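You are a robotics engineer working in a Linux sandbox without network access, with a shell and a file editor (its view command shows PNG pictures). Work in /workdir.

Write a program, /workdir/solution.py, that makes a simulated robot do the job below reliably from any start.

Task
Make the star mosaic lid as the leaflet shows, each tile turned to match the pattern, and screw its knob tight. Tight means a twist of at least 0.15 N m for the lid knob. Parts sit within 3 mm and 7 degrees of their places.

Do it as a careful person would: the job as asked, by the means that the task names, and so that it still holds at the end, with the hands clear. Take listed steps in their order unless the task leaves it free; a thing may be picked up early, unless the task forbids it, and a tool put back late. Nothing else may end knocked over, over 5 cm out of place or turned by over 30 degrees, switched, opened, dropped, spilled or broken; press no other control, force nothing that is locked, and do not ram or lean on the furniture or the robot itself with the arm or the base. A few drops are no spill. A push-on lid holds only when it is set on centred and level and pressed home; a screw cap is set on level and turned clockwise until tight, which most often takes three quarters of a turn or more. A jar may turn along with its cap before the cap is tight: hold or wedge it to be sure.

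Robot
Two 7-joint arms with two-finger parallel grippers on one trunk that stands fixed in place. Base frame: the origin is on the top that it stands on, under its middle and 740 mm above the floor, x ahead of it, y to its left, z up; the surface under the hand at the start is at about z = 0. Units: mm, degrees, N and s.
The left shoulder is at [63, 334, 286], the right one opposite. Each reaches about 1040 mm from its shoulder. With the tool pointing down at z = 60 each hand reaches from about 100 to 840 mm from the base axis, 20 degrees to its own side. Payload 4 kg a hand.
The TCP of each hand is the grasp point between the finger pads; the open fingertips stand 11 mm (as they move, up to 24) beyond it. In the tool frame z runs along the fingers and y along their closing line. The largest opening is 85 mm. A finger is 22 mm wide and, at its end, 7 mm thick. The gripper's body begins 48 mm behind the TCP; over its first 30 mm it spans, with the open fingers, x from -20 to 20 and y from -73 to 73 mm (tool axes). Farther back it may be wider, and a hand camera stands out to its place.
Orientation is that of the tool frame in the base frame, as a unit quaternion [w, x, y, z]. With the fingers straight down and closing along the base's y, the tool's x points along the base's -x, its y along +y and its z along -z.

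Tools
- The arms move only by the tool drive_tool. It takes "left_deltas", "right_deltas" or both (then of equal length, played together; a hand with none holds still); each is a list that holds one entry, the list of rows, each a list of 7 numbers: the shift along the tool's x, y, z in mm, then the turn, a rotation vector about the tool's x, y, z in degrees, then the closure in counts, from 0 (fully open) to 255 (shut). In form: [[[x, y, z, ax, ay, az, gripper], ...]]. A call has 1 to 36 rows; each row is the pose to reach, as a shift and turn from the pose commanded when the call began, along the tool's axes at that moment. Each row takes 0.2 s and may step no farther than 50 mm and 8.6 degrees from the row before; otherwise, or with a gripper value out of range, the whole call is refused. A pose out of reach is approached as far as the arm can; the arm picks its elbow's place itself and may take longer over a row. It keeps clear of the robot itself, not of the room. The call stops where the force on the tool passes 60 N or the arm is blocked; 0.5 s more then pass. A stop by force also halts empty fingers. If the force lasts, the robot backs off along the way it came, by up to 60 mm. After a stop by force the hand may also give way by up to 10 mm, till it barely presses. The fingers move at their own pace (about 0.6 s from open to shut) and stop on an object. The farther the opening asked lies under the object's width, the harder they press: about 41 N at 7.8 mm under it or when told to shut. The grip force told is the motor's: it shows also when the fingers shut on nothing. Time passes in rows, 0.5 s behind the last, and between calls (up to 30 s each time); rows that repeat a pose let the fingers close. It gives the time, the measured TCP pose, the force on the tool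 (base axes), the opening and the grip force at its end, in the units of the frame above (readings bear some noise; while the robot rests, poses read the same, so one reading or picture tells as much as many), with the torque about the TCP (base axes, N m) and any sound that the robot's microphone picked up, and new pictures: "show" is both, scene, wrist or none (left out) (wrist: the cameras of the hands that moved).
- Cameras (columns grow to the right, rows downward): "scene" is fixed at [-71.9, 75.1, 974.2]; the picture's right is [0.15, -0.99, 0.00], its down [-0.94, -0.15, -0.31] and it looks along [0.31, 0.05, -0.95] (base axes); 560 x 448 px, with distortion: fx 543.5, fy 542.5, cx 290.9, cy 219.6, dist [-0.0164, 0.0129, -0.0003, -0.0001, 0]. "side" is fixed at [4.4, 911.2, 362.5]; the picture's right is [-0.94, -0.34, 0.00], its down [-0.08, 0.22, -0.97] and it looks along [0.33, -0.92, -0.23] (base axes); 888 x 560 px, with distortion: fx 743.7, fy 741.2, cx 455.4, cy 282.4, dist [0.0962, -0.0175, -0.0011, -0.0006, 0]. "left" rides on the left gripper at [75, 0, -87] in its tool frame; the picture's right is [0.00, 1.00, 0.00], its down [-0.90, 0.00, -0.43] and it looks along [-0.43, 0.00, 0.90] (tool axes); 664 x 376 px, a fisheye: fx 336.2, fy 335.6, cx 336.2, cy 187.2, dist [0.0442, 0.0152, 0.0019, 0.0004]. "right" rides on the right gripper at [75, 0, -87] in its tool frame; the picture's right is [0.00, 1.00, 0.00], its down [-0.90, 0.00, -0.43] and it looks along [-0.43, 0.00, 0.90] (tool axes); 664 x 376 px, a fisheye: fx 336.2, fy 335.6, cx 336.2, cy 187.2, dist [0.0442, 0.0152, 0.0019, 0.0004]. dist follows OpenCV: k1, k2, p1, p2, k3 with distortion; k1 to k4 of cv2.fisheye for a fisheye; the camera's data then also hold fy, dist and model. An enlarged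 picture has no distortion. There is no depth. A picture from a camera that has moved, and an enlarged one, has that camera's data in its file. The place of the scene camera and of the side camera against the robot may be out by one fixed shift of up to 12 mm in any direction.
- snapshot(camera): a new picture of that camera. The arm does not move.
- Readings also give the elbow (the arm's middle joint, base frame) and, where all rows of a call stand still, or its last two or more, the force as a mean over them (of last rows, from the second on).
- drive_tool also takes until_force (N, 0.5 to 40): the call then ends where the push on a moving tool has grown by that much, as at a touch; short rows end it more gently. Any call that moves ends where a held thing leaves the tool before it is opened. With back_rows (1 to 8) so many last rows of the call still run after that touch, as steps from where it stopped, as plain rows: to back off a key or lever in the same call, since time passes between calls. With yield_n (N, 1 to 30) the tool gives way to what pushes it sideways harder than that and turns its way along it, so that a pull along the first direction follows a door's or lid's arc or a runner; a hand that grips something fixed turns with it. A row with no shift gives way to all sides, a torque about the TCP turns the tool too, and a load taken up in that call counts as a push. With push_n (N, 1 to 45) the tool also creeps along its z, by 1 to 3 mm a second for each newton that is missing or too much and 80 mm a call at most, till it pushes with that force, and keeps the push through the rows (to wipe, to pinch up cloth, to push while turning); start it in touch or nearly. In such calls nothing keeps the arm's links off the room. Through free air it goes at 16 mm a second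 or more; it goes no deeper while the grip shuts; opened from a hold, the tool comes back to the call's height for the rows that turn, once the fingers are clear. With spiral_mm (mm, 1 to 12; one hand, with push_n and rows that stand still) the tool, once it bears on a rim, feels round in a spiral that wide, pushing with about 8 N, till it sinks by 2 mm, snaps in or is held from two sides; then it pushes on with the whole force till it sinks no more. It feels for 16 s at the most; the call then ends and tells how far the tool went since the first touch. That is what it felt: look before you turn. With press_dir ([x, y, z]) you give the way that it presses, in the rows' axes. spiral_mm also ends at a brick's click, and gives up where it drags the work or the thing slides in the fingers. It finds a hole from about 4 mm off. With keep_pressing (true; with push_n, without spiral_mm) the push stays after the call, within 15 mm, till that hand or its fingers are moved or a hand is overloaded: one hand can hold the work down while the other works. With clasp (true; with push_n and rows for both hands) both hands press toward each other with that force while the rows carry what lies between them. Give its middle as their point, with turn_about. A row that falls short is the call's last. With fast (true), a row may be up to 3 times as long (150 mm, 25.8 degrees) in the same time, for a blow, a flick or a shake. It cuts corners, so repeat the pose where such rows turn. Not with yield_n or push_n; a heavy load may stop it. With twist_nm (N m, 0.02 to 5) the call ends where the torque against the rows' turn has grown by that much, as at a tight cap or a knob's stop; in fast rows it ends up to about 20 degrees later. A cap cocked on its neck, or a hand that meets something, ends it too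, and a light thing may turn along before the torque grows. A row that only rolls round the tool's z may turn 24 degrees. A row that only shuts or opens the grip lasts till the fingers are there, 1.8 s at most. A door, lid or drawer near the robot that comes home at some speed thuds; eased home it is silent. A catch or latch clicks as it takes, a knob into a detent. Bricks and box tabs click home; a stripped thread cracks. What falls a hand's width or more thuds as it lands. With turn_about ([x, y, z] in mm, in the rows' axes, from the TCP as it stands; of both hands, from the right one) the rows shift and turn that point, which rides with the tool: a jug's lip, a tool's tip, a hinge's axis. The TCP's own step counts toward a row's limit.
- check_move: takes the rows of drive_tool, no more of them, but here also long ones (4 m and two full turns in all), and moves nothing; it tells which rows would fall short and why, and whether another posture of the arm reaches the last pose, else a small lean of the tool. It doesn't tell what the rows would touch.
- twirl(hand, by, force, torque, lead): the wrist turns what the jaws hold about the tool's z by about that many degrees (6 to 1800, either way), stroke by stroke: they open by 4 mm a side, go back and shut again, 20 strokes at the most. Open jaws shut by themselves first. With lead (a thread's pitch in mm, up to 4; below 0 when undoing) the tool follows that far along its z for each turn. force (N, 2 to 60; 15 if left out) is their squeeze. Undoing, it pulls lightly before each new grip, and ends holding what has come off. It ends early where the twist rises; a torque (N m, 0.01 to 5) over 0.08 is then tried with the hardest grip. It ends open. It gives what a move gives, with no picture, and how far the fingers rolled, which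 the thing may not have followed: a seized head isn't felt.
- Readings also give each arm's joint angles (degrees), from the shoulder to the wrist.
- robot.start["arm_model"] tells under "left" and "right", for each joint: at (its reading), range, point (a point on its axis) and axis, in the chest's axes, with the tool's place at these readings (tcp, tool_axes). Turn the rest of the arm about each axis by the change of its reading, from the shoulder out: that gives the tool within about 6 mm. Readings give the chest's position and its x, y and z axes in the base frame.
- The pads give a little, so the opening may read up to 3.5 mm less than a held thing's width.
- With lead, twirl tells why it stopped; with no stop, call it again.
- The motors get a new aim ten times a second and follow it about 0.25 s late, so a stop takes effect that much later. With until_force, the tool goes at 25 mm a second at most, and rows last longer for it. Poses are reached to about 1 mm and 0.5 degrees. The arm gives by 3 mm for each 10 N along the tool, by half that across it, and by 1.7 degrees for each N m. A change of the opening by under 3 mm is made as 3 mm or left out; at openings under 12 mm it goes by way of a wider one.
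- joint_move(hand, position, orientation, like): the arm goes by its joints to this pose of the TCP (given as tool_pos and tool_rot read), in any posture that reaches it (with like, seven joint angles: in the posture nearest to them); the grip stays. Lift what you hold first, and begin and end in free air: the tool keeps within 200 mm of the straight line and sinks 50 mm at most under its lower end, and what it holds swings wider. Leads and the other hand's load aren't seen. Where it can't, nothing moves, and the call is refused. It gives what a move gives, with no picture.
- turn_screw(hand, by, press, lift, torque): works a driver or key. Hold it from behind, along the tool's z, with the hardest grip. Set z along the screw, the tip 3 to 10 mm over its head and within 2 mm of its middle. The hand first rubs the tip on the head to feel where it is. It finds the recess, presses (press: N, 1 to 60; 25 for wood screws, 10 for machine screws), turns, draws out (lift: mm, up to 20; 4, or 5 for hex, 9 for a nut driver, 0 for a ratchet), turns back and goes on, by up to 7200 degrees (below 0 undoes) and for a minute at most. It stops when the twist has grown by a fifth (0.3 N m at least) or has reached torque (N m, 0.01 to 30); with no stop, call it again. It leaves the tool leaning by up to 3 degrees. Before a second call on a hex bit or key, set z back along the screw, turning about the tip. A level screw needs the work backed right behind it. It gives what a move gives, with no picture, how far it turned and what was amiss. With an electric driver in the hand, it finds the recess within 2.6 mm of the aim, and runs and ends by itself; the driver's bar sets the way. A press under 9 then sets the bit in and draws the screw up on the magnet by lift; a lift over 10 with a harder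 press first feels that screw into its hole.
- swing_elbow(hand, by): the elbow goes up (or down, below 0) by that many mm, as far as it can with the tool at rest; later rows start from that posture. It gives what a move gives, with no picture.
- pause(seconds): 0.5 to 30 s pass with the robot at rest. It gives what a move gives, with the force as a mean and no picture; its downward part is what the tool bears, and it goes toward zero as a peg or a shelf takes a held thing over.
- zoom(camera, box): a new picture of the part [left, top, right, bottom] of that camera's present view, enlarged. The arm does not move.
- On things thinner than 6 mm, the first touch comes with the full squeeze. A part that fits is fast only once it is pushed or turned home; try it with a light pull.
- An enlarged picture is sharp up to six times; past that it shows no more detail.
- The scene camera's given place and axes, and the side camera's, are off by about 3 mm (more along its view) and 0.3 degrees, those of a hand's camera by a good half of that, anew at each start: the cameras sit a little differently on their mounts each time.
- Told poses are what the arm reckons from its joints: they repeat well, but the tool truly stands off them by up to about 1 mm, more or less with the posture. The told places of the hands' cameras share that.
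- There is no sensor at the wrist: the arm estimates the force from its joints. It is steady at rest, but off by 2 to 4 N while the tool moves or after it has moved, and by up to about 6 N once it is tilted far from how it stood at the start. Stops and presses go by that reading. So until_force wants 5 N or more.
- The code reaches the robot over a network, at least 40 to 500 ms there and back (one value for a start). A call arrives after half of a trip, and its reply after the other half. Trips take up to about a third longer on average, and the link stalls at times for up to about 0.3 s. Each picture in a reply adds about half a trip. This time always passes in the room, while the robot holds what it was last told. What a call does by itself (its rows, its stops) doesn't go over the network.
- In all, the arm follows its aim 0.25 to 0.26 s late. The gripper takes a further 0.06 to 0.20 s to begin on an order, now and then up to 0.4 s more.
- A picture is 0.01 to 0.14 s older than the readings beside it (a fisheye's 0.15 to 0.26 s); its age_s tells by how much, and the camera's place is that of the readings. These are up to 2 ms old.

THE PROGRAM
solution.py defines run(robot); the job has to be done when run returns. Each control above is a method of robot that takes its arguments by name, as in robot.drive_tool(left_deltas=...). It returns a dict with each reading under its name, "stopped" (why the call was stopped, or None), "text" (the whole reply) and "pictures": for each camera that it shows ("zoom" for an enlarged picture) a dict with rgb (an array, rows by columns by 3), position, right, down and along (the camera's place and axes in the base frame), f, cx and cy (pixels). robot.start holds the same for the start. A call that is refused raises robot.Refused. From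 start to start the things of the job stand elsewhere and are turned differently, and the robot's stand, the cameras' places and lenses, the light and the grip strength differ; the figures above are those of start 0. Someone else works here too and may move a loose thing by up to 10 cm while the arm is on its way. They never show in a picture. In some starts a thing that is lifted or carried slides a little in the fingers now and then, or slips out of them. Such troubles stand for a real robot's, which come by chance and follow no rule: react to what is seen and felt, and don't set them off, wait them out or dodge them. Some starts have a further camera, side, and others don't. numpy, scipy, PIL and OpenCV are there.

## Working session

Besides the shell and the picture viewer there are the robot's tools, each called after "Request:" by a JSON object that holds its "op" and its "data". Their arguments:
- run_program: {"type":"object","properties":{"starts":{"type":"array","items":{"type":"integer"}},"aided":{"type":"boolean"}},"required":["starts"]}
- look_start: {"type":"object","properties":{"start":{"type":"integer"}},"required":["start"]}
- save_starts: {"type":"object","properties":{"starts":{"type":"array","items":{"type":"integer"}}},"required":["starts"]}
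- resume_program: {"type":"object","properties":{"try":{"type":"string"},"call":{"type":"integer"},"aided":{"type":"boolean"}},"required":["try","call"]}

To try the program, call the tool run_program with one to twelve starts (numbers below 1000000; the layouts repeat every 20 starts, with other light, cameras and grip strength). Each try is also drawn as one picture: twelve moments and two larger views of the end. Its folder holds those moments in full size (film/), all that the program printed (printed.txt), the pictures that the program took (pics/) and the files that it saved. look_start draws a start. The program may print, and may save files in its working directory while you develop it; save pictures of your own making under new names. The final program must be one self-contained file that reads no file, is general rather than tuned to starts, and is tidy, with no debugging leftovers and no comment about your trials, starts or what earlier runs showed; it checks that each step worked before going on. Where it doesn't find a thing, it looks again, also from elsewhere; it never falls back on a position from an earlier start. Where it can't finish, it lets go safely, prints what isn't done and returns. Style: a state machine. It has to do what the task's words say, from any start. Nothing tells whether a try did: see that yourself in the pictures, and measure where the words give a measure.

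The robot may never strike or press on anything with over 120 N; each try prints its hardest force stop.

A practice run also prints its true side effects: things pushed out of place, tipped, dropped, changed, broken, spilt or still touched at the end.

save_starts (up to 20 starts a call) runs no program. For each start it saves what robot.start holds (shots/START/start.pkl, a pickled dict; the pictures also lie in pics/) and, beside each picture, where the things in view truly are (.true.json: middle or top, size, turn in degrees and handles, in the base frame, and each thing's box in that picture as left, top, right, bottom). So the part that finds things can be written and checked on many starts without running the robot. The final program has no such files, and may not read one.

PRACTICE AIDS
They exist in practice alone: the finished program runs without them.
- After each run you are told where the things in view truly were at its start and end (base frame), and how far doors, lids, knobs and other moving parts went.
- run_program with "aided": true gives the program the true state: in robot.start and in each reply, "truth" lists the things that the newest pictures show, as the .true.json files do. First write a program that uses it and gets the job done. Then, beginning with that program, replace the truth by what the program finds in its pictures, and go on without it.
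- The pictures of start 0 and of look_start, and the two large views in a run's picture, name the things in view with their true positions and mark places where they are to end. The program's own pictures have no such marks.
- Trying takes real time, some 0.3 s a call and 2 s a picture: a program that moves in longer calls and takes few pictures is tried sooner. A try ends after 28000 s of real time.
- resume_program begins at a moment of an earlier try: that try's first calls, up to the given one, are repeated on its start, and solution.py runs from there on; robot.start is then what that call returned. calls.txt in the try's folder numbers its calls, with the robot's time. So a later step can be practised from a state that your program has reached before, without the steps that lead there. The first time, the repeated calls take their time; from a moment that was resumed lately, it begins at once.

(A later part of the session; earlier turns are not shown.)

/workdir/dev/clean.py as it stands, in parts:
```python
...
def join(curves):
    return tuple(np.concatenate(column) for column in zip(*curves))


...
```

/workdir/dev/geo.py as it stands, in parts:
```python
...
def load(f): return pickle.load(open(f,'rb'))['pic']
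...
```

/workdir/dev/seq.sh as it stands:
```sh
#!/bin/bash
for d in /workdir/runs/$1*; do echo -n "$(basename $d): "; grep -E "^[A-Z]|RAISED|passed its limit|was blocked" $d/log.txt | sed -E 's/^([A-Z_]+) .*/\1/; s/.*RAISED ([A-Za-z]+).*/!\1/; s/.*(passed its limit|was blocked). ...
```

View /workdir/runs/054_start715/film.png

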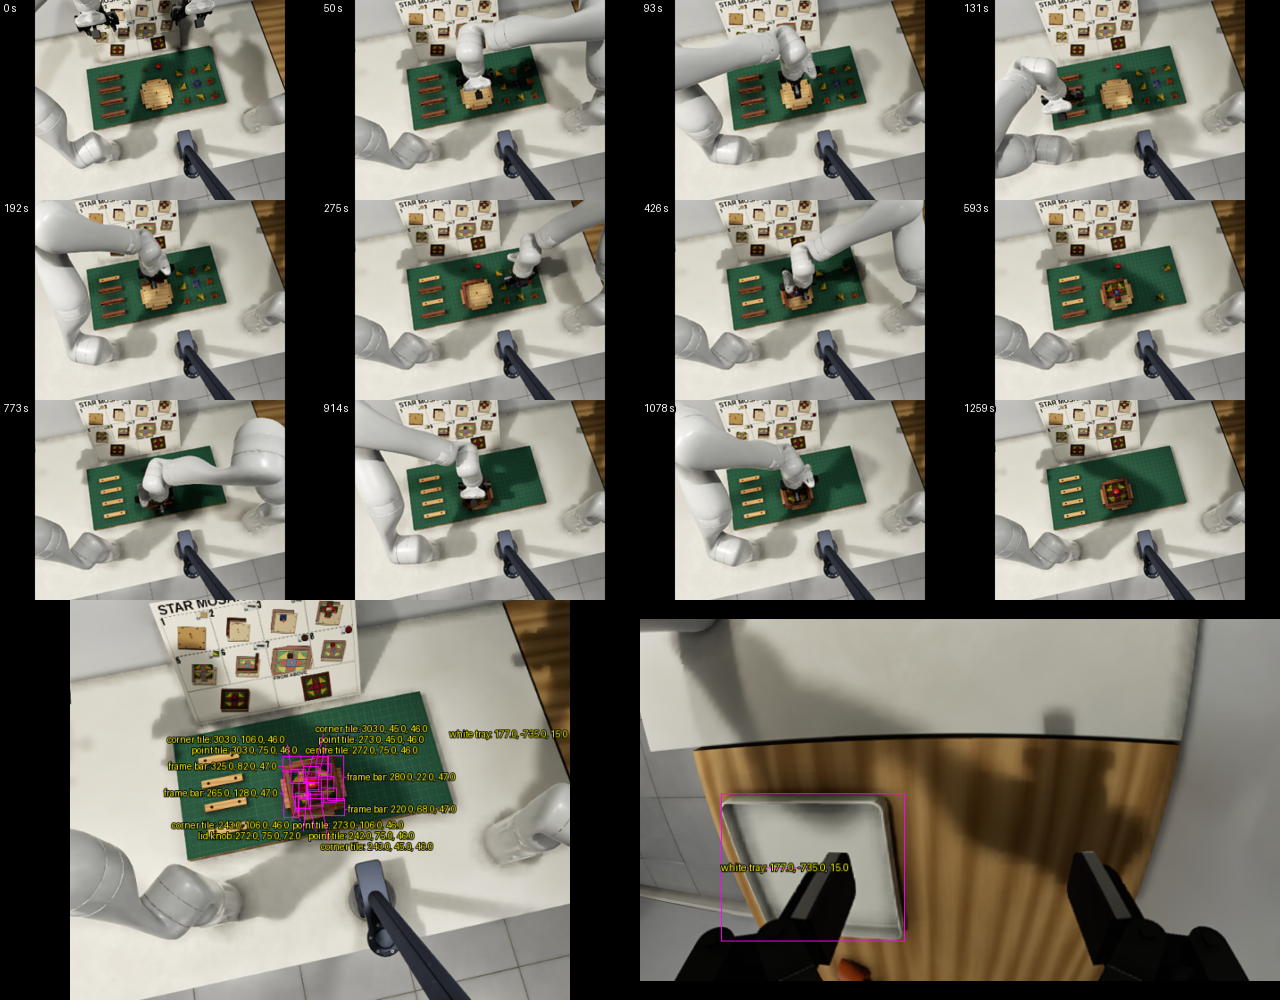

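Request:
{"op": "run_program", "data": {"starts": [804,805,806,807,808,809,810,811,800,801,802,803]}}

```text
start 804: the program ran to its end; ended at 1128 s after 569 calls; force stops 0; side effects: none; picture: runs/055_start804/film.png
truly, at the start (base frame, mm): frame bar middle [267.0, 230.0, 44.0], turned -90.0 degrees; frame bar middle [325.0, 230.0, 44.0], turned -90.0 degrees; frame bar middle [383.0, 230.0, 44.0], turned -90.0 degrees; frame bar middle [441.0, 230.0, 44.0], turned -90.0 degrees; centre tile middle [332.0, -168.0, 34.0], turned -90.0 degrees; point tile middle [262.0, -100.0, 34.0], turned 0.0 degrees; point tile middle [262.0, -236.0, 34.0], turned -90.0 degrees; point tile middle [332.0, -236.0, 34.0], turned -180.0 degrees; point tile middle [402.0, -168.0, 34.0], turned -90.0 degrees; corner tile middle [262.0, -168.0, 34.0], turned 90.0 degrees; corner tile middle [332.0, -100.0, 34.0], turned 0.0 degrees; corner tile middle [402.0, -100.0, 34.0], turned -90.0 degrees; corner tile middle [402.0, -236.0, 34.0], turned 0.0 degrees; wooden collar middle [457.0, 60.0, 32.0], turned -90.0 degrees; lid knob middle [457.0, -10.0, 36.0], turned -90.0 degrees; lid blank middle [322.0, 25.0, 50.0], turned -90.0 degrees
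truly, at the end (base frame, mm): frame bar middle [270.0, 18.0, 47.0], turned -89.0 degrees; frame bar middle [314.0, 78.0, 47.0], turned -179.0 degrees; frame bar middle [330.0, -28.0, 47.0], turned 1.0 degrees; frame bar middle [375.0, 33.0, 47.0], turned -89.0 degrees; centre tile middle [322.0, 25.0, 46.0], turned -90.0 degrees; point tile middle [292.0, 25.0, 46.0], turned 91.0 degrees; point tile middle [322.0, -5.0, 46.0], turned -179.0 degrees; point tile middle [321.0, 56.0, 46.0], turned 1.0 degrees; point tile middle [353.0, 25.0, 46.0], turned -89.0 degrees; corner tile middle [353.0, -5.0, 46.0], turned -89.0 degrees; corner tile middle [351.0, 55.0, 46.0], turned 1.0 degrees; corner tile middle [291.0, 55.0, 46.0], turned 91.0 degrees; corner tile middle [292.0, -6.0, 46.0], turned -179.0 degrees; wooden collar middle [323.0, 25.0, 58.0], turned -91.0 degrees; lid knob middle [322.0, 25.0, 72.0], turned -110.0 degrees; white tray middle [227.0, -785.0, 15.0], turned -90.0 degrees
calls 569 real 1141 {}

start 805: the program ran to its end; ended at 1096 s after 559 calls; force stops 0; side effects: none; picture: runs/055_start805/film.png
truly, at the start (base frame, mm): frame bar middle [267.0, 230.0, 44.0], turned -90.0 degrees; frame bar middle [325.0, 230.0, 44.0], turned -90.0 degrees; frame bar middle [383.0, 230.0, 44.0], turned -90.0 degrees; frame bar middle [441.0, 230.0, 44.0], turned -90.0 degrees; centre tile middle [332.0, -168.0, 34.0], turned -90.0 degrees; point tile middle [262.0, -100.0, 34.0], turned 0.0 degrees; point tile middle [262.0, -236.0, 34.0], turned -90.0 degrees; point tile middle [332.0, -236.0, 34.0], turned -180.0 degrees; point tile middle [402.0, -168.0, 34.0], turned -90.0 degrees; corner tile middle [262.0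, -168.0, 34.0], turned 90.0 degrees; corner tile middle [332.0, -100.0, 34.0], turned 0.0 degrees; corner tile middle [402.0, -100.0, 34.0], turned -90.0 degrees; corner tile middle [402.0, -236.0, 34.0], turned 0.0 degrees; wooden collar middle [457.0, 60.0, 32.0], turned -90.0 degrees; lid knob middle [457.0, -10.0, 36.0], turned -90.0 degrees; lid blank middle [322.0, 25.0, 50.0], turned -90.0 degrees
truly, at the end (base frame, mm): frame bar middle [269.0, 17.0, 47.0], turned -89.0 degrees; frame bar middle [330.0, -27.0, 47.0], turned -179.0 degrees; frame bar middle [314.0, 78.0, 47.0], turned 1.0 degrees; frame bar middle [374.0, 33.0, 47.0], turned -89.0 degrees; centre tile middle [322.0, 26.0, 46.0], turned -90.0 degrees; point tile middle [322.0, 56.0, 46.0], turned 1.0 degrees; point tile middle [292.0, 25.0, 46.0], turned 91.0 degrees; point tile middle [322.0, -5.0, 46.0], turned -179.0 degrees; point tile middle [352.0, 26.0, 46.0], turned -89.0 degrees; corner tile middle [292.0, 55.0, 46.0], turned 91.0 degrees; corner tile middle [352.0, 56.0, 46.0], turned 1.0 degrees; corner tile middle [292.0, -6.0, 46.0], turned -179.0 degrees; corner tile middle [353.0, -4.0, 46.0], turned -89.0 degrees; wooden collar middle [322.0, 25.0, 58.0], turned -90.0 degrees; lid knob middle [322.0, 25.0, 72.0], turned -95.0 degrees; white tray middle [227.0, -785.0, 15.0], turned -90.0 degrees
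calls 559 real 1007 {}

start 806: the program ran to its end; ended at 1473 s after 683 calls; force stops 0; side effects: none; picture: runs/055_start806/film.png
truly, at the start (base frame, mm): frame bar middle [217.0, 230.0, 44.0], turned -90.0 degrees; frame bar middle [275.0, 230.0, 44.0], turned -90.0 degrees; frame bar middle [333.0, 230.0, 44.0], turned -90.0 degrees; frame bar middle [391.0, 230.0, 44.0], turned -90.0 degrees; centre tile middle [282.0, -168.0, 34.0], turned -90.0 degrees; point tile middle [212.0, -100.0, 34.0], turned 0.0 degrees; point tile middle [212.0, -236.0, 34.0], turned -90.0 degrees; point tile middle [282.0, -236.0, 34.0], turned -180.0 degrees; point tile middle [352.0, -168.0, 34.0], turned -90.0 degrees; corner tile middle [212.0, -168.0, 34.0], turned 90.0 degrees; corner tile middle [282.0, -100.0, 34.0], turned 0.0 degrees; corner tile middle [352.0, -100.0, 34.0], turned -90.0 degrees; corner tile middle [352.0, -236.0, 34.0], turned 0.0 degrees; wooden collar middle [407.0, 60.0, 32.0], turned -90.0 degrees; lid knob middle [407.0, -10.0, 36.0], turned -90.0 degrees; mosaic lid leaflet middle [598.0, -5.0, 133.0], turned -90.0 degrees
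truly, at the end (base frame, mm): frame bar middle [219.0, 17.0, 47.0], turned 91.0 degrees; frame bar middle [280.0, -27.0, 47.0], turned 1.0 degrees; frame bar middle [265.0, 78.0, 47.0], turned 1.0 degrees; frame bar middle [325.0, 33.0, 47.0], turned -89.0 degrees; centre tile middle [272.0, 25.0, 46.0], turned -90.0 degrees; point tile middle [241.0, 25.0, 46.0], turned 91.0 degrees; point tile middle [272.0, -5.0, 46.0], turned -179.0 degrees; point tile middle [271.0, 56.0, 46.0], turned 1.0 degrees; point tile middle [302.0, 26.0, 46.0], turned -89.0 degrees; corner tile middle [242.0, -5.0, 46.0], turned -179.0 degrees; corner tile middle [303.0, -4.0, 46.0], turned -89.0 degrees; corner tile middle [301.0, 56.0, 46.0], turned 1.0 degrees; corner tile middle [241.0, 55.0, 46.0], turned 91.0 degrees; wooden collar middle [272.0, 26.0, 58.0], turned -90.0 degrees; lid knob middle [272.0, 25.0, 72.0], turned -105.0 degrees; white tray middle [177.0, -785.0, 15.0], turned -90.0 degrees
calls 683 real 1341 {}

start 807: the program ran to its end; ended at 1318 s after 621 calls; force stops 0; side effects: none; picture: runs/055_start807/film.png
truly, at the start (base frame, mm): frame bar middle [217.0, 230.0, 44.0], turned -90.0 degrees; frame bar middle [275.0, 230.0, 44.0], turned -90.0 degrees; frame bar middle [333.0, 230.0, 44.0], turned -90.0 degrees; frame bar middle [391.0, 230.0, 44.0], turned -90.0 degrees; centre tile middle [282.0, -168.0, 34.0], turned -90.0 degrees; point tile middle [212.0, -100.0, 34.0], turned 0.0 degrees; point tile middle [212.0, -236.0, 34.0], turned -90.0 degrees; point tile middle [282.0, -236.0, 34.0], turned -180.0 degrees; point tile middle [352.0, -168.0, 34.0], turned -90.0 degrees; corner tile middle [212.0, -168.0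, 34.0], turned 90.0 degrees; corner tile middle [282.0, -100.0, 34.0], turned 0.0 degrees; corner tile middle [352.0, -100.0, 34.0], turned -90.0 degrees; corner tile middle [352.0, -236.0, 34.0], turned 0.0 degrees; wooden collar middle [407.0, 60.0, 32.0], turned -90.0 degrees; lid knob middle [407.0, -10.0, 36.0], turned -90.0 degrees; mosaic lid leaflet middle [583.0, 25.0, 133.0], turned -89.0 degrees
truly, at the end (base frame, mm): frame bar middle [220.0, 18.0, 47.0], turned -90.0 degrees; frame bar middle [265.0, 78.0, 47.0], turned -180.0 degrees; frame bar middle [280.0, -27.0, 47.0], turned 0.0 degrees; frame bar middle [325.0, 32.0, 47.0], turned -90.0 degrees; centre tile middle [273.0, 25.0, 46.0], turned -90.0 degrees; point tile middle [243.0, 25.0, 46.0], turned 90.0 degrees; point tile middle [303.0, 25.0, 46.0], turned -90.0 degrees; point tile middle [273.0, -5.0, 46.0], turned 180.0 degrees; point tile middle [273.0, 55.0, 46.0], turned 0.0 degrees; corner tile middle [242.0, -5.0, 46.0], turned 180.0 degrees; corner tile middle [303.0, 55.0, 46.0], turned 0.0 degrees; corner tile middle [303.0, -5.0, 46.0], turned -90.0 degrees; corner tile middle [243.0, 56.0, 46.0], turned 90.0 degrees; wooden collar middle [273.0, 25.0, 58.0], turned -91.0 degrees; lid knob middle [272.0, 25.0, 72.0], turned -102.0 degrees; white tray middle [177.0, -785.0, 15.0], turned -90.0 degrees
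calls 621 real 1484 {}

start 808: the program ran to its end; ended at 1455 s after 597 calls; force stops 0; side effects: none; picture: runs/055_start808/film.png
truly, at the start (base frame, mm): frame bar middle [217.0, 230.0, 44.0], turned -90.0 degrees; frame bar middle [275.0, 230.0, 44.0], turned -90.0 degrees; frame bar middle [333.0, 230.0, 44.0], turned -90.0 degrees; frame bar middle [391.0, 230.0, 44.0], turned -90.0 degrees; centre tile middle [282.0, -168.0, 34.0], turned -90.0 degrees; point tile middle [212.0, -100.0, 34.0], turned 0.0 degrees; point tile middle [212.0, -236.0, 34.0], turned -90.0 degrees; point tile middle [282.0, -236.0, 34.0], turned -180.0 degrees; point tile middle [352.0, -168.0, 34.0], turned -90.0 degrees; corner tile middle [212.0, -168.0, 34.0], turned 90.0 degrees; corner tile middle [282.0, -100.0, 34.0], turned 0.0 degrees; corner tile middle [352.0, -100.0, 34.0], turned -90.0 degrees; corner tile middle [352.0, -236.0, 34.0], turned 0.0 degrees; wooden collar middle [407.0, 60.0, 32.0], turned -90.0 degrees; lid knob middle [407.0, -10.0, 36.0], turned -90.0 degrees; mosaic lid leaflet middle [591.0, 14.0, 133.0], turned -92.0 degrees
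truly, at the end (base frame, mm): frame bar middle [219.0, 17.0, 47.0], turned -89.0 degrees; frame bar middle [265.0, 78.0, 47.0], turned -179.0 degrees; frame bar middle [280.0, -27.0, 47.0], turned -179.0 degrees; frame bar middle [325.0, 33.0, 47.0], turned -89.0 degrees; centre tile middle [272.0, 25.0, 46.0], turned -90.0 degrees; point tile middle [272.0, -5.0, 46.0], turned -179.0 degrees; point tile middle [241.0, 25.0, 46.0], turned 91.0 degrees; point tile middle [271.0, 56.0, 46.0], turned 1.0 degrees; point tile middle [303.0, 26.0, 46.0], turned -89.0 degrees; corner tile middle [242.0, -6.0, 46.0], turned -179.0 degrees; corner tile middle [301.0, 56.0, 46.0], turned 1.0 degrees; corner tile middle [241.0, 55.0, 46.0], turned 91.0 degrees; corner tile middle [303.0, -4.0, 46.0], turned -89.0 degrees; wooden collar middle [272.0, 26.0, 58.0], turned -90.0 degrees; lid knob middle [272.0, 25.0, 72.0], turned -112.0 degrees; white tray middle [177.0, -785.0, 15.0], turned -90.0 degrees
calls 597 real 1305 {}

start 809: the program ran to its end; ended at 1335 s after 668 calls; force stops 0; side effects: none; picture: runs/055_start809/film.png
truly, at the start (base frame, mm): frame bar middle [217.0, 180.0, 44.0], turned -90.0 degrees; frame bar middle [275.0, 180.0, 44.0], turned -90.0 degrees; frame bar middle [333.0, 180.0, 44.0], turned -90.0 degrees; frame bar middle [391.0, 180.0, 44.0], turned -90.0 degrees; centre tile middle [282.0, -218.0, 34.0], turned -90.0 degrees; point tile middle [212.0, -150.0, 34.0], turned 0.0 degrees; point tile middle [212.0, -286.0, 34.0], turned -90.0 degrees; point tile middle [282.0, -286.0, 34.0], turned 180.0 degrees; point tile middle [352.0, -218.0, 34.0], turned -90.0 degrees; corner tile middle [212.0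, -218.0, 34.0], turned 90.0 degrees; corner tile middle [282.0, -150.0, 34.0], turned 0.0 degrees; corner tile middle [352.0, -150.0, 34.0], turned -90.0 degrees; corner tile middle [352.0, -286.0, 34.0], turned 0.0 degrees; wooden collar middle [407.0, 10.0, 32.0], turned -90.0 degrees; lid knob middle [407.0, -60.0, 36.0], turned -90.0 degrees; mosaic lid leaflet middle [584.0, -39.0, 133.0], turned -91.0 degrees
truly, at the end (base frame, mm): frame bar middle [220.0, -32.0, 47.0], turned -89.0 degrees; frame bar middle [280.0, -77.0, 47.0], turned 1.0 degrees; frame bar middle [265.0, 28.0, 47.0], turned -179.0 degrees; frame bar middle [325.0, -17.0, 47.0], turned -89.0 degrees; centre tile middle [272.0, -25.0, 46.0], turned -90.0 degrees; point tile middle [242.0, -25.0, 46.0], turned 90.0 degrees; point tile middle [273.0, -55.0, 46.0], turned -180.0 degrees; point tile middle [273.0, 6.0, 46.0], turned 1.0 degrees; point tile middle [303.0, -25.0, 46.0], turned -89.0 degrees; corner tile middle [243.0, -55.0, 46.0], turned -180.0 degrees; corner tile middle [303.0, 6.0, 46.0], turned 1.0 degrees; corner tile middle [303.0, -55.0, 46.0], turned -89.0 degrees; corner tile middle [243.0, 5.0, 46.0], turned 91.0 degrees; wooden collar middle [272.0, -24.0, 58.0], turned -90.0 degrees; lid knob middle [272.0, -25.0, 72.0], turned -107.0 degrees
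calls 667 real 1362 {}

start 810: the program ran to its end; ended at 1225 s after 606 calls; force stops 0; side effects: none; picture: runs/055_start810/film.png
truly, at the start (base frame, mm): frame bar middle [217.0, 280.0, 44.0], turned -90.0 degrees; frame bar middle [275.0, 280.0, 44.0], turned -90.0 degrees; frame bar middle [333.0, 280.0, 44.0], turned -90.0 degrees; frame bar middle [391.0, 280.0, 44.0], turned -90.0 degrees; centre tile middle [282.0, -118.0, 34.0], turned -90.0 degrees; point tile middle [212.0, -50.0, 34.0], turned 0.0 degrees; point tile middle [212.0, -186.0, 34.0], turned -90.0 degrees; point tile middle [282.0, -186.0, 34.0], turned -180.0 degrees; point tile middle [352.0, -118.0, 34.0], turned -90.0 degrees; corner tile middle [212.0, -118.0, 34.0], turned 90.0 degrees; corner tile middle [282.0, -50.0, 34.0], turned 0.0 degrees; corner tile middle [352.0, -50.0, 34.0], turned -90.0 degrees; corner tile middle [352.0, -186.0, 34.0], turned 0.0 degrees; wooden collar middle [407.0, 110.0, 32.0], turned -90.0 degrees; lid knob middle [407.0, 40.0, 36.0], turned -90.0 degrees; mosaic lid leaflet middle [600.0, 132.0, 133.0], turned -90.0 degrees
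truly, at the end (base frame, mm): frame bar middle [219.0, 68.0, 47.0], turned -89.0 degrees; frame bar middle [324.0, 83.0, 47.0], turned -90.0 degrees; frame bar middle [279.0, 23.0, 47.0], turned 1.0 degrees; frame bar middle [264.0, 128.0, 47.0], turned 1.0 degrees; centre tile middle [272.0, 75.0, 46.0], turned -90.0 degrees; point tile middle [271.0, 45.0, 46.0], turned -179.0 degrees; point tile middle [241.0, 74.0, 46.0], turned 91.0 degrees; point tile middle [271.0, 105.0, 46.0], turned 1.0 degrees; point tile middle [302.0, 75.0, 46.0], turned -90.0 degrees; corner tile middle [301.0, 45.0, 46.0], turned -89.0 degrees; corner tile middle [241.0, 105.0, 46.0], turned 91.0 degrees; corner tile middle [241.0, 44.0, 46.0], turned -179.0 degrees; corner tile middle [301.0, 106.0, 46.0], turned 1.0 degrees; wooden collar middle [272.0, 75.0, 58.0], turned -92.0 degrees; lid knob middle [272.0, 75.0, 72.0], turned -98.0 degrees; white tray middle [177.0, -735.0, 15.0], turned -90.0 degrees
calls 606 real 1298 {}

start 811: the program ran to its end; ended at 1049 s after 528 calls; force stops 0; side effects: none; picture: runs/055_start811/film.png
truly, at the start (base frame, mm): frame bar middle [217.0, 230.0, 44.0], turned -90.0 degrees; frame bar middle [275.0, 230.0, 44.0], turned -90.0 degrees; frame bar middle [333.0, 230.0, 44.0], turned -90.0 degrees; frame bar middle [391.0, 230.0, 44.0], turned -90.0 degrees; centre tile middle [282.0, -168.0, 34.0], turned -90.0 degrees; point tile middle [212.0, -100.0, 34.0], turned 0.0 degrees; point tile middle [212.0, -236.0, 34.0], turned -90.0 degrees; point tile middle [282.0, -236.0, 34.0], turned -180.0 degrees; point tile middle [352.0, -168.0, 34.0], turned -90.0 degrees; corner tile middle [212.0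, -168.0, 34.0], turned 90.0 degrees; corner tile middle [282.0, -100.0, 34.0], turned 0.0 degrees; corner tile middle [352.0, -100.0, 34.0], turned -90.0 degrees; corner tile middle [352.0, -236.0, 34.0], turned 0.0 degrees; wooden collar middle [407.0, 60.0, 32.0], turned -90.0 degrees; lid knob middle [407.0, -10.0, 36.0], turned -90.0 degrees; lid blank middle [272.0, 25.0, 50.0], turned -90.0 degrees
truly, at the end (base frame, mm): frame bar middle [220.0, 17.0, 47.0], turned 91.0 degrees; frame bar middle [265.0, 78.0, 47.0], turned -179.0 degrees; frame bar middle [280.0, -28.0, 47.0], turned -179.0 degrees; frame bar middle [325.0, 33.0, 47.0], turned -89.0 degrees; centre tile middle [272.0, 25.0, 46.0], turned -90.0 degrees; point tile middle [273.0, 56.0, 46.0], turned 1.0 degrees; point tile middle [242.0, 25.0, 46.0], turned 90.0 degrees; point tile middle [273.0, -5.0, 46.0], turned -179.0 degrees; point tile middle [303.0, 25.0, 46.0], turned -89.0 degrees; corner tile middle [242.0, 55.0, 46.0], turned 91.0 degrees; corner tile middle [303.0, 55.0, 46.0], turned 1.0 degrees; corner tile middle [243.0, -5.0, 46.0], turned -179.0 degrees; corner tile middle [303.0, -5.0, 46.0], turned -89.0 degrees; wooden collar middle [272.0, 25.0, 58.0], turned -90.0 degrees; lid knob middle [272.0, 25.0, 72.0], turned -102.0 degrees; white tray middle [177.0, -785.0, 15.0], turned -90.0 degrees
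calls 528 real 1054 {}

start 800: the program ran to its end; ended at 964 s after 512 calls; force stops 0; side effects: none; picture: runs/055_start800/film.png
truly, at the start (base frame, mm): frame bar middle [217.0, 330.0, 44.0], turned -90.0 degrees; frame bar middle [275.0, 330.0, 44.0], turned -90.0 degrees; frame bar middle [333.0, 330.0, 44.0], turned -90.0 degrees; frame bar middle [391.0, 330.0, 44.0], turned -90.0 degrees; centre tile middle [282.0, -68.0, 34.0], turned -90.0 degrees; point tile middle [212.0, 0.0, 34.0], turned 0.0 degrees; point tile middle [212.0, -136.0, 34.0], turned -90.0 degrees; point tile middle [282.0, -136.0, 34.0], turned 180.0 degrees; point tile middle [352.0, -68.0, 34.0], turned -90.0 degrees; corner tile middle [212.0, -68.0, 34.0], turned 90.0 degrees; corner tile middle [282.0, 0.0, 34.0], turned 0.0 degrees; corner tile middle [352.0, 0.0, 34.0], turned -90.0 degrees; corner tile middle [352.0, -136.0, 34.0], turned 0.0 degrees; wooden collar middle [407.0, 160.0, 32.0], turned -90.0 degrees; lid knob middle [407.0, 90.0, 36.0], turned -90.0 degrees; mosaic lid leaflet middle [583.0, 215.0, 133.0], turned -89.0 degrees
truly, at the end (base frame, mm): frame bar middle [219.0, 117.0, 47.0], turned -89.0 degrees; frame bar middle [264.0, 178.0, 47.0], turned 1.0 degrees; frame bar middle [280.0, 72.0, 47.0], turned -179.0 degrees; frame bar middle [324.0, 133.0, 47.0], turned -89.0 degrees; centre tile middle [271.0, 125.0, 46.0], turned -89.0 degrees; point tile middle [272.0, 95.0, 46.0], turned -179.0 degrees; point tile middle [241.0, 125.0, 46.0], turned 91.0 degrees; point tile middle [271.0, 156.0, 46.0], turned 1.0 degrees; point tile middle [301.0, 126.0, 46.0], turned -89.0 degrees; corner tile middle [242.0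, 94.0, 46.0], turned -179.0 degrees; corner tile middle [301.0, 156.0, 46.0], turned 1.0 degrees; corner tile middle [302.0, 96.0, 46.0], turned -89.0 degrees; corner tile middle [241.0, 155.0, 46.0], turned 91.0 degrees; wooden collar middle [272.0, 125.0, 58.0], turned -89.0 degrees; lid knob middle [272.0, 125.0, 72.0], turned -106.0 degrees; white tray middle [177.0, -685.0, 15.0], turned -90.0 degrees
calls 512 real 978 {}

start 801: the program ran to its end; ended at 1084 s after 526 calls; force stops 0; side effects: none; picture: runs/055_start801/film.png
truly, at the start (base frame, mm): frame bar middle [217.0, 230.0, 44.0], turned -90.0 degrees; frame bar middle [275.0, 230.0, 44.0], turned -90.0 degrees; frame bar middle [333.0, 230.0, 44.0], turned -90.0 degrees; frame bar middle [391.0, 230.0, 44.0], turned -90.0 degrees; centre tile middle [282.0, -168.0, 34.0], turned -90.0 degrees; point tile middle [212.0, -100.0, 34.0], turned 0.0 degrees; point tile middle [212.0, -236.0, 34.0], turned -90.0 degrees; point tile middle [282.0, -236.0, 34.0], turned -180.0 degrees; point tile middle [352.0, -168.0, 34.0], turned -90.0 degrees; corner tile middle [212.0, -168.0, 34.0], turned 90.0 degrees; corner tile middle [282.0, -100.0, 34.0], turned 0.0 degrees; corner tile middle [352.0, -100.0, 34.0], turned -90.0 degrees; corner tile middle [352.0, -236.0, 34.0], turned 0.0 degrees; wooden collar middle [407.0, 60.0, 32.0], turned -90.0 degrees; lid knob middle [407.0, -10.0, 36.0], turned -90.0 degrees; lid blank middle [272.0, 25.0, 50.0], turned -90.0 degrees
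truly, at the end (base frame, mm): frame bar middle [219.0, 17.0, 47.0], turned -89.0 degrees; frame bar middle [264.0, 78.0, 47.0], turned -179.0 degrees; frame bar middle [280.0, -28.0, 47.0], turned 1.0 degrees; frame bar middle [325.0, 33.0, 47.0], turned -89.0 degrees; centre tile middle [272.0, 25.0, 46.0], turned -90.0 degrees; point tile middle [273.0, -5.0, 46.0], turned -179.0 degrees; point tile middle [242.0, 25.0, 46.0], turned 90.0 degrees; point tile middle [272.0, 56.0, 46.0], turned 1.0 degrees; point tile middle [303.0, 26.0, 46.0], turned -90.0 degrees; corner tile middle [243.0, -6.0, 46.0], turned -179.0 degrees; corner tile middle [303.0, -4.0, 46.0], turned -89.0 degrees; corner tile middle [302.0, 56.0, 46.0], turned 1.0 degrees; corner tile middle [242.0, 55.0, 46.0], turned 91.0 degrees; wooden collar middle [273.0, 25.0, 58.0], turned -90.0 degrees; lid knob middle [272.0, 25.0, 72.0], turned -107.0 degrees; white tray middle [177.0, -785.0, 15.0], turned -90.0 degrees
calls 526 real 1086 {}

start 802: the program ran to its end; ended at 1173 s after 523 calls; force stops 0; side effects: none; picture: runs/055_start802/film.png
truly, at the start (base frame, mm): frame bar middle [217.0, 180.0, 44.0], turned -90.0 degrees; frame bar middle [275.0, 180.0, 44.0], turned -90.0 degrees; frame bar middle [333.0, 180.0, 44.0], turned -90.0 degrees; frame bar middle [391.0, 180.0, 44.0], turned -90.0 degrees; centre tile middle [282.0, -218.0, 34.0], turned -90.0 degrees; point tile middle [212.0, -150.0, 34.0], turned 0.0 degrees; point tile middle [212.0, -286.0, 34.0], turned -90.0 degrees; point tile middle [282.0, -286.0, 34.0], turned 180.0 degrees; point tile middle [352.0, -218.0, 34.0], turned -90.0 degrees; corner tile middle [212.0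, -218.0, 34.0], turned 90.0 degrees; corner tile middle [282.0, -150.0, 34.0], turned 0.0 degrees; corner tile middle [352.0, -150.0, 34.0], turned -90.0 degrees; corner tile middle [352.0, -286.0, 34.0], turned 0.0 degrees; wooden collar middle [407.0, 10.0, 32.0], turned -90.0 degrees; lid knob middle [407.0, -60.0, 36.0], turned -90.0 degrees; mosaic lid leaflet middle [594.0, -12.0, 133.0], turned -88.0 degrees
truly, at the end (base frame, mm): frame bar middle [220.0, -33.0, 47.0], turned -89.0 degrees; frame bar middle [325.0, -17.0, 47.0], turned -89.0 degrees; frame bar middle [280.0, -78.0, 47.0], turned 1.0 degrees; frame bar middle [264.0, 27.0, 47.0], turned 1.0 degrees; centre tile middle [272.0, -25.0, 46.0], turned -90.0 degrees; point tile middle [242.0, -26.0, 46.0], turned 90.0 degrees; point tile middle [273.0, -55.0, 46.0], turned -179.0 degrees; point tile middle [303.0, -25.0, 46.0], turned -89.0 degrees; point tile middle [272.0, 5.0, 46.0], turned 1.0 degrees; corner tile middle [243.0, -56.0, 46.0], turned -179.0 degrees; corner tile middle [303.0, -55.0, 46.0], turned -89.0 degrees; corner tile middle [302.0, 6.0, 46.0], turned 1.0 degrees; corner tile middle [242.0, 5.0, 46.0], turned 90.0 degrees; wooden collar middle [272.0, -25.0, 58.0], turned -90.0 degrees; lid knob middle [272.0, -25.0, 72.0], turned -109.0 degrees
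calls 523 real 1113 {}

start 803: the program ran to its end; ended at 1160 s after 556 calls; force stops 0; side effects: none; picture: runs/055_start803/film.png
truly, at the start (base frame, mm): frame bar middle [217.0, 230.0, 44.0], turned -90.0 degrees; frame bar middle [275.0, 230.0, 44.0], turned -90.0 degrees; frame bar middle [333.0, 230.0, 44.0], turned -90.0 degrees; frame bar middle [391.0, 230.0, 44.0], turned -90.0 degrees; centre tile middle [282.0, -168.0, 34.0], turned -90.0 degrees; point tile middle [212.0, -100.0, 34.0], turned 0.0 degrees; point tile middle [212.0, -236.0, 34.0], turned -90.0 degrees; point tile middle [282.0, -236.0, 34.0], turned -180.0 degrees; point tile middle [352.0, -168.0, 34.0], turned -90.0 degrees; corner tile middle [212.0, -168.0, 34.0], turned 90.0 degrees; corner tile middle [282.0, -100.0, 34.0], turned 0.0 degrees; corner tile middle [352.0, -100.0, 34.0], turned -90.0 degrees; corner tile middle [352.0, -236.0, 34.0], turned 0.0 degrees; wooden collar middle [407.0, 60.0, 32.0], turned -90.0 degrees; lid knob middle [407.0, -10.0, 36.0], turned -90.0 degrees; mosaic lid leaflet middle [592.0, 4.0, 133.0], turned -90.0 degrees
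truly, at the end (base frame, mm): frame bar middle [220.0, 17.0, 47.0], turned -89.0 degrees; frame bar middle [265.0, 78.0, 47.0], turned 1.0 degrees; frame bar middle [280.0, -27.0, 47.0], turned -179.0 degrees; frame bar middle [325.0, 33.0, 47.0], turned -89.0 degrees; centre tile middle [272.0, 25.0, 46.0], turned -90.0 degrees; point tile middle [242.0, 24.0, 46.0], turned 90.0 degrees; point tile middle [273.0, -6.0, 46.0], turned -179.0 degrees; point tile middle [272.0, 55.0, 46.0], turned 1.0 degrees; point tile middle [303.0, 26.0, 46.0], turned -90.0 degrees; corner tile middle [242.0, 55.0, 46.0], turned 91.0 degrees; corner tile middle [303.0, -5.0, 46.0], turned -89.0 degrees; corner tile middle [302.0, 56.0, 46.0], turned 1.0 degrees; corner tile middle [243.0, -6.0, 46.0], turned -179.0 degrees; wooden collar middle [272.0, 25.0, 58.0], turned -89.0 degrees; lid knob middle [272.0, 25.0, 72.0], turned -108.0 degrees; white tray middle [177.0, -785.0, 15.0], turned -90.0 degrees
calls 556 real 1136 {}
```

```bash
cd /workdir; W=700 dev/seq.sh 055; cat dev/strokes.py; python3 dev/strokes.py 055 2>&1 | cut -c1-260
```

```text
055_start800: ..SEEK ............SEEK GRASP BRING INSERT SCREW TIGHTEN CHECK FINISH 

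055_start801: ..............SEEK GRASP BRING INSERT SCREW TIGHTEN CHECK FINISH 

055_start802: ..............SEEK GRASP BRING INSERT SCREW TIGHTEN CHECK FINISH 

055_start803: ....SEEK GRASP SURVEY ..........SEEK GRASP BRING INSERT SCREW TIGHTEN CHECK FINISH 

055_start804: ..........SEEK GRASP SURVEY ....SEEK GRASP BRING INSERT SCREW TIGHTEN CHECK FINISH 

055_start805: ..............SEEK GRASP SURVEY SEEK GRASP BRING INSERT SCREW TIGHTEN CHECK FINISH 

055_start806: . !slip LOCATE ..SEEK GRASP BRING INSERT BRING INSERT CHECK .... !slip LOCATE RESCUE SET_DOWN LOCATE .SEEK GRASP SURVEY .....SEEK GRASP BRING INSERT SCREW TIGHTEN CHECK FINISH 

055_start807: ........SEEK GRASP SURVEY ......SEEK GRASP BRING INSERT SCREW TIGHTEN CHECK FINISH 

055_start808: ...... !slip LOCATE LOCATE ........SEEK GRASP BRING INSERT SCREW TIGHTEN CHECK FINISH 

055_start809: .... !slip LOCATE LOCATE RESCUE SET_DOWN LOCATE ..........SEEK GRASP BRING INSERT SCREW TIGHTEN CHECK FINISH 

055_start810: .......SEEK GRASP SURVEY .......SEEK GRASP BRING INSERT SCREW TIGHTEN CHECK FINISH 

055_start811: ..............SEEK GRASP BRING INSERT SCREW TIGHTEN CHECK FINISH 

import sys,glob,pickle
for d in sorted(glob.glob(f'/workdir/runs/{sys.argv[1]}*')):
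    L=open(d+'/log.txt').read().split('\n')
    s=''.join(('S' if 'STOP' in l else '.') if '0.35}' in l else ('P' if 'STOP' in l else 'p') for l in L if 'twist_nm' in l)
    rec=pickle.load(open(d+'/rec.pkl','rb'))
    f=[max(o.get('left_finger_force',0),o.get('right_finger_force',0)) for n,k,o in rec if 'twist_nm' in k]
    print(d.split('/')[-1], round(max(f),1) if f else None, s, [l[-60:] for l in L if 'SOUND' in l])
055_start800 43.2 SSSSSSSSSSP []
055_start801 38.4 SSSSSSSSSSP []
055_start802 40.0 .SSSSSSSSSSP []
055_start803 40.6 SSSSSSSSSSP []
055_start804 41.7 S.SSSSSSSS.SP []
055_start805 38.2 SSSSSSSSSSP []
055_start806 33.7 SSSS.SSSSS.SP []
055_start807 20.4 ..........S...S.........P []
055_start808 41.4 SSSSS.S.SSS.SP []
055_start809 33.2 .SSSS..SS.S...SS.SP []
055_start810 24.4 .S.SSS...SSSS.......SSP []
055_start811 28.3 SS..SSSSSSSSP []
```

```bash
cd /workdir && grep -n -A70 "^SCREW" runs/055_start805/log.txt | grep -E "twirl|twist_nm|STOP" | cut -c1-520; python3 - <<'EOF'
import pickle,numpy as np
from scipy.spatial.transform import Rotation as R
for s in (805,804,810,807):
    rec=pickle.load(open(f'runs/055_start{s}/rec.pkl','rb'))
    out=[]
    prev=None
    for n,k,o in rec:
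        side='left' if 'left_deltas' in k else 'right'
        if 'twist_nm' in k:
            q=lambda o:R.from_quat(np.roll(o[side+'_tool_rot'],-1))
            out.append(f"{np.degrees((q(prev).inv()*q(o)).as_rotvec()[2]):.0f}°/{o[side+'_moment'][2]:.2f}")
        if 'left_tool_rot' in o: prev=o
    print(s,' '.join(out))
EOF
```

```text
724-  #491 twirl {'hand': 'left', 'by': 640, 'force': 60, 'torque': 0.15, 'lead': 1.0} -> clock: 931.9 | left_tool_pos: [322.5, 24.1, 91.0] | left_tool_rot: [0.002, 0.088, 0.996, 0.004] | left_wrist_force: [0.6, -1.6, 0.2] | left_mean force: [0.6, -1.51, 0.26] | left_moment: [0.53, 0.03, 0.01] | left_gripper_width: 38.4 | left_finger_force: 0.1 | left_joint angles: [18.2, 39.7, -46.8, 111.0, 40.0, 47.3, 102.8] | left_elbow: [314.0, 254.0, 613.1] | fingers rolled: 640.0 | strokes: 5
730-  #496 twirl {'hand': 'left', 'by': 640, 'force': 60, 'torque': 0.15, 'lead': 1.0} -> clock: 989.8 | left_tool_pos: [321.8, 24.4, 88.0] | left_tool_rot: [0.003, 0.085, 0.996, 0.004] | left_wrist_force: [0.6, -2.5, -1.2] | left_mean force: [0.56, -2.53, -1.25] | left_moment: [0.69, 0.09, -0.07] | left_gripper_width: 38.8 | left_finger_force: 0.0 | left_joint angles: [17.5, 40.7, -48.3, 111.3, 42.1, 47.7, 100.3] | left_elbow: [320.9, 256.1, 607.8] | fingers rolled: 640.0 | strokes: 5
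733-  #498 twirl {'hand': 'left', 'by': 640, 'force': 60, 'torque': 0.15, 'lead': 1.0} -> clock: 1011.1 | left_tool_pos: [321.2, 24.8, 87.7] | left_tool_rot: [-0.003, 0.093, 0.996, 0.0] | left_wrist_force: [-0.2, -0.6, 0.8] | left_mean force: [-0.31, -0.66, 0.88] | left_moment: [0.17, -0.03, -0.18] | left_gripper_width: 39.2 | left_finger_force: 0.1 | left_joint angles: [16.3, 41.3, -49.5, 111.2, 42.2, 47.9, 101.7] | left_elbow: [325.2, 260.2, 605.0] | fingers rolled: 143.0 | strokes: 3 | stopped: the twist at the 
740-  #503 t=1019.8 l n=15 d=[0.0, 0.0, 0.0, 0.0, 0.0, 60.0, 255.0] {'twist_nm': 0.35} -> p=[322.2, 25.3, 88.5] F=[0.9, -1.9, 0.3] w=25.6 j=[31, 33, -25, 112, 21, 39, 29] STOP stopped in row 3 (left hand): the torque grew by the amount asked; the commanded pose is now the measured one
746-  #509 t=1027.0 l n=15 d=[0.0, 0.0, 0.0, 0.0, 0.0, 60.0, 255.0] {'twist_nm': 0.35} -> p=[322.0, 25.3, 89.6] F=[-0.1, -2.4, -0.1] w=25.6 j=[33, 33, -23, 112, 20, 39, 25] STOP stopped in row 3 (left hand): the torque grew by the amount asked; the commanded pose is now the measured one
750-  #513 t=1032.4 l n=15 d=[0.0, 0.0, 0.0, 0.0, 0.0, 60.0, 255.0] {'twist_nm': 0.35} -> p=[322.0, 24.9, 89.6] F=[1.3, -2.2, -0.2] w=25.6 j=[32, 33, -24, 112, 20, 39, 26] STOP stopped in row 3 (left hand): the torque grew by the amount asked; the commanded pose is now the measured one
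754-  #517 t=1037.8 l n=15 d=[0.0, 0.0, 0.0, 0.0, 0.0, 60.0, 255.0] {'twist_nm': 0.35} -> p=[321.9, 24.6, 89.4] F=[1.3, -1.9, -0.1] w=25.6 j=[31, 33, -26, 112, 22, 40, 31] STOP stopped in row 4 (left hand): the torque grew by the amount asked; the commanded pose is now the measured one
758-  #521 t=1043.0 l n=15 d=[0.0, 0.0, 0.0, 0.0, 0.0, 60.0, 255.0] {'twist_nm': 0.35} -> p=[322.1, 24.8, 88.9] F=[0.3, -3.2, -0.6] w=25.6 j=[32, 33, -24, 112, 21, 39, 28] STOP stopped in row 3 (left hand): the torque grew by the amount asked; the commanded pose is now the measured one
762-  #525 t=1049.1 l n=15 d=[0.0, 0.0, 0.0, 0.0, 0.0, 60.0, 255.0] {'twist_nm': 0.35} -> p=[322.2, 24.9, 88.7] F=[0.4, -1.3, 0.8] w=25.6 j=[30, 34, -26, 112, 23, 40, 33] STOP stopped in row 5 (left hand): the torque grew by the amount asked; the commanded pose is now the measured one
766-  #529 t=1055.0 l n=15 d=[0.0, 0.0, 0.0, 0.0, 0.0, 60.0, 255.0] {'twist_nm': 0.35} -> p=[322.2, 25.0, 88.6] F=[1.3, -0.8, -0.2] w=25.6 j=[32, 33, -25, 112, 21, 39, 28] STOP stopped in row 3 (left hand): the torque grew by the amount asked; the commanded pose is now the measured one
770-  #533 t=1060.4 l n=15 d=[0.0, 0.0, 0.0, 0.0, 0.0, 60.0, 255.0] {'twist_nm': 0.35} -> p=[322.2, 25.0, 89.4] F=[1.9, -2.1, -0.6] w=25.6 j=[31, 33, -26, 112, 22, 39, 30] STOP stopped in row 4 (left hand): the torque grew by the amount asked; the commanded pose is now the measured one
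774-  #537 t=1065.9 l n=15 d=[0.0, 0.0, 0.0, 0.0, 0.0, 60.0, 255.0] {'twist_nm': 0.35} -> p=[322.3, 25.2, 89.0] F=[-1.3, -1.1, -1.3] w=25.6 j=[30, 33, -26, 112, 23, 40, 33] STOP stopped in row 5 (left hand): the torque grew by the amount asked; the commanded pose is now the measured one
779-  #542 t=1072.3 l n=15 d=[0.0, 0.0, 0.0, 0.0, 0.0, 60.0, 255.0] {'twist_nm': 0.35} -> p=[322.1, 25.4, 88.2] F=[0.1, -2.7, -1.3] w=25.6 j=[31, 33, -25, 112, 22, 39, 30] STOP stopped in row 5 (left hand): the torque grew by the amount asked; the commanded pose is now the measured one
785-  #548 t=1079.7 l n=15 d=[0.0, 0.0, 0.0, 0.0, 0.0, 60.0, 255.0] {'twist_nm': 0.18} -> p=[322.0, 25.4, 88.2] F=[2.2, -1.4, 0.3] w=25.6 j=[33, 33, -23, 112, 20, 38, 24] STOP stopped in row 3 (left hand): the torque grew by the amount asked; the commanded pose is now the measured one
805 9°/-0.21 4°/-0.17 5°/-0.13 12°/-0.13 8°/-0.07 14°/-0.02 8°/-0.05 10°/-0.34 14°/-0.32 10°/-0.23 4°/-0.35
804 17°/-0.11 60°/0.19 23°/-0.19 16°/-0.16 21°/-0.22 22°/-0.16 20°/-0.23 21°/-0.14 18°/-0.04 22°/-0.08 59°/0.28 20°/-0.23 3°/-0.31
810 60°/0.24 10°/0.11 60°/0.18 7°/-0.10 10°/0.10 8°/0.30 60°/0.15 60°/0.27 60°/0.28 18°/0.13 9°/-0.02 8°/0.05 13°/0.04 60°/0.20 60°/0.16 60°/0.16 60°/0.24 60°/0.12 60°/0.40 60°/0.18 21°/0.22 55°/0.08 8°/0.05
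807 60°/0.02 60°/0.11 59°/0.10 60°/0.09 60°/0.16 60°/0.02 59°/0.02 60°/0.04 60°/0.07 60°/0.08 14°/-0.11 60°/0.03 60°/0.02 60°/-0.04 48°/-0.11 59°/0.15 60°/0.01 60°/0.13 60°/0.08 60°/0.09 60°/0.25 59°/0.16 60°/0.15 60°/0.13 19°/-0.07
```

```bash
cd /workdir && for f in dev/k1.py dev/k2.py dev/k3.py dev/k4.py dev/tw.py dev/resume.py; do echo "#### $f"; cat $f | cut -c1-220 | head -40; done; ls runs | cut -c1-3 | uniq -c | tr '\n' ' '; ls runs/055_start805
```

```text
#### dev/k1.py
import sys; sys.path.insert(0,'dev')
from replay import *
from rec import pic
from mont import mont
import clean as m
L=[l for l in looks('010') if l['state']=='SEEK' and l['k']==14]
rec=load('010'); ims=[]
for l in L[:4]:
    p=pic(rec,l['n']); v=m.View(p,l['cam'],l['cast'])
    pose=l['lid']@m.level(135,-35,-12)
    u=v.project(pose[:3,3]+(0,0,9))
    P=m.carry(pose,m.KNOB.outline(m.carry(m.inv(pose),v.eye))[0])
    for c in ([],[P]):
        im=draw(v,c,2,0.5); x,y=(u*2).astype(int); im=cv2.copyMakeBorder(im,300,300,300,300,0)[y+300-230:y+300+230,x+300-230:x+300+230]
        ims.append(im)
    print(l['n'],p['rgb'].shape,m.carry(m.inv(pose),v.eye))
mont(ims[:6],'pics/m.png',4,350)
#### dev/k2.py
import sys; sys.path.insert(0,'dev')
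from replay import *
from rec import pic
from mont import mont
import clean as m
np.set_printoptions(precision=2,suppress=True)
L=[l for l in looks('010') if l['state']=='SEEK' and l['k']>=13]
rec=load('010'); ims=[]
for l in L:
    p=pic(rec,l['n']); v=m.View(p,l['cam'],l['cast'])
    kind=m.KNOB if l['k']==14 else m.COLLAR
    for mt,pose in m.search(v,kind.colours,0,l['lid'][2,3]-12,l['pose'][:2,3],(45,45),0.42):
        q,e,c=m.polish(v,kind,pose)
        print(l['n'],l['side'],round(mt,2),m.untwist(m.inv(l['lid'])@pose)[:3],m.untwist(m.inv(l['lid'])@q)[:3],round(e,2),round(c,2), q[:3,3])
#### dev/k3.py
import sys; sys.path.insert(0,'dev')
from replay import *
from rec import pic
import clean as m
run='014_start17'; L=looks(run); rec=load(run)
def ortho(l,z,x0,x1,y0,y1,s=4):
    v=m.View(pic(rec,l['n']),l['cam'],l['cast'])
    X,Y=np.meshgrid(np.arange(x1,x0,-1/s),np.arange(y1,y0,-1/s),indexing='ij')
    im=m.sample(v.rgb,v.project(m.carry(l['lid'],np.dstack([X,Y,0*X+z]))))
    im=(255*(im/255)**.7).astype(np.uint8)[:,:,::-1].copy()
    for x in range(int(np.ceil(x0/10))*10,x1,10): cv2.line(im,(0,int((x1-x)*s)),(8,int((x1-x)*s)),(255,255,255)); cv2.putText(im,str(x),(10,int((x1-x)*s)+4),0,.35,(255,255,255))
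    for y in range(int(np.ceil(y0/10))*10,y1,10): cv2.line(im,(int((y1-y)*s),0),(int((y1-y)*s),8),(255,255,255)); cv2.putText(im,str(y),(int((y1-y)*s)-10,20),0,.35,(255,255,255))
    return im
cal=[l for l in L if l['state']=='CHECK'][:1]*4
l=[l for l in L if l['n']==426][0]
a=ortho(cal[3],-4,-80,80,-80,80); b=ortho(l,-4,-20,140,145,265)
print(m.untwist(m.inv(cal[3]['lid'])@cal[3]['cam'])[:3],m.untwist(m.inv(l['lid'])@l['cam'])[:3])
cv2.imwrite('pics/m.png',np.hstack([a,b]))
#### dev/k4.py
import sys; sys.path.insert(0,'dev')
from replay import *
from rec import pic
from mont import mont
import clean as m
np.set_printoptions(precision=2,suppress=True)
ims=[]
for run in ('014_start15','014_start13','010'):
  rec=load(run)
  for l in looks(run):
    if l['k']!=13 or l['state'] not in('SEEK','BRING','CHECK'): continue
    v=m.View(pic(rec,l['n']),l['cam'],l['cast']); kind=m.COLLAR
    if l['state']=='SEEK':
        f=m.search(v,kind.colours,0,l['lid'][2,3]-12,l['pose'][:2,3],(45,45),0.42)
        if not f: continue
        q,e,c=m.polish(v,kind,f[0][1])
    else:
        g=l['pose']@l['hold'] if l['state']=='BRING' else l['lid']@m.level(0,0,14)
        q,e,c=m.fit_part(v,kind,m.around(g,(-1,0,1),(-1,0,1)),(2,2,2,.1,.1,1))
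    print(run,l['n'],l['state'],m.untwist(m.inv(l['lid'])@q)[:3],round(e,2),round(c,2),m.chroma(m.sample(v.rgb,v.project(m.carry(q,m.ring(6,10)))[None]))[0].mean(0)-v.cast)
    P=m.carry(q,kind.outline(m.carry(m.inv(q),v.eye))[0]); r=int(v.picture['f']/np.linalg.norm(v.eye-q[:3,3])*3*16)
    im=draw(v,[P],3,0.5); x,y=(v.project(kind.middle(q))*3).astype(int); ims.append(cv2.copyMakeBorder(im,600,600,600,600,0)[y+600-r:y+600+r,x+600-r:x+600+r])
mont(ims,'pics/m.png',5,280)
#### dev/tw.py
import sys
sys.path.insert(0,'/workdir/dev')
from rec import load
for r in sys.argv[1:]:
    L=load(r); print(r)
    for i,c in enumerate(L):
        if c[0]=='twirl':
            o=c[2]; h=c[1]['hand']
            print('  ',i,h[0],c[1]['by'],c[1]['torque'],'->',o['fingers rolled'],o['strokes'],(o['stopped'] or '')[:70],o[h+'_tool_pos'],o.get('sound',''))
#### dev/resume.py
"""usage: resume.py RUN CALL -- finds the last state boundary at or before CALL and appends the job's state to solution.py"""
import sys,glob,pickle,base64,zlib,subprocess
sys.path.insert(0,'/workdir/dev')
from rec import load
run,call=sys.argv[1],int(sys.argv[2]); d=glob.glob(f'/workdir/runs/{run}*')[0]
try: snaps=pickle.load(open(d+'/snaps.pkl','rb'))
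except FileNotFoundError:
    from replay import *
    m=module(d+'/solution.py'); rb=Fake(load(d)); job=m.Job(rb); m._job[0]=job; snaps=[]
    def hook(name):
        f=getattr(m.Job,name)
        def g(s,*a,**k):
            snaps.append((rb.n,name,dict(hands={h.side:dict(lid=h.lid,mount=h.mount,cast=h.cast,closure=h.closure,holds=h.holds) for h in (s.left,s.right)},side=s.hand.side,k=len(s.done),
              sightings={q.name:list(v) for q,v in s.sightings.items()},attrs=dict(part=s.part,hold=s.hold))))
            if rb.n>call: raise Done('ok')
            return f(s,*a,**k)
        setattr(m.Job,name,g)
    for n in 'survey seek grasp bring insert release check screw'.split(): hook(n)
    try: job.run()
    except Done as e: pass
n,name,st=[s for s in snaps if s[0]<=call][-1]
if len(sys.argv)>3: name=sys.argv[3]
import numpy as np
if len(sys.argv)>4: exec(sys.argv[4])
subprocess.run('/workdir/build.sh')
open('/workdir/solution.py','a').write(f"\n_RESUME = _pk.loads(__import__('base64').b64decode({base64.b64encode(pickle.dumps((n,name,st)))!r}))\n")
print('resume at call',n,name,st['k'])
      1 002       1 003       4 004       1 005       1 006       1 007       1 008       1 009       1 010       1 011       1 012       1 013       6 014       1 015      10 016       1 017      10 018      10 019       1 020       1 021       1 022       1 023      12 024       1 025       1 026       1 027       1 028       1 029       1 030       1 031      12 032       1 033      12 034       1 035       1 036       1 037       1 038       1 039       1 040      12 041      12 042      12 043      12 044      12 050      12 051      12 052       4 053       4 054      12 055 calls.txt
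film
film.png
hunts.pkl
log.txt
looks.pkl
pics
printed.txt
rec.pkl
snaps.pkl
solution.py
```

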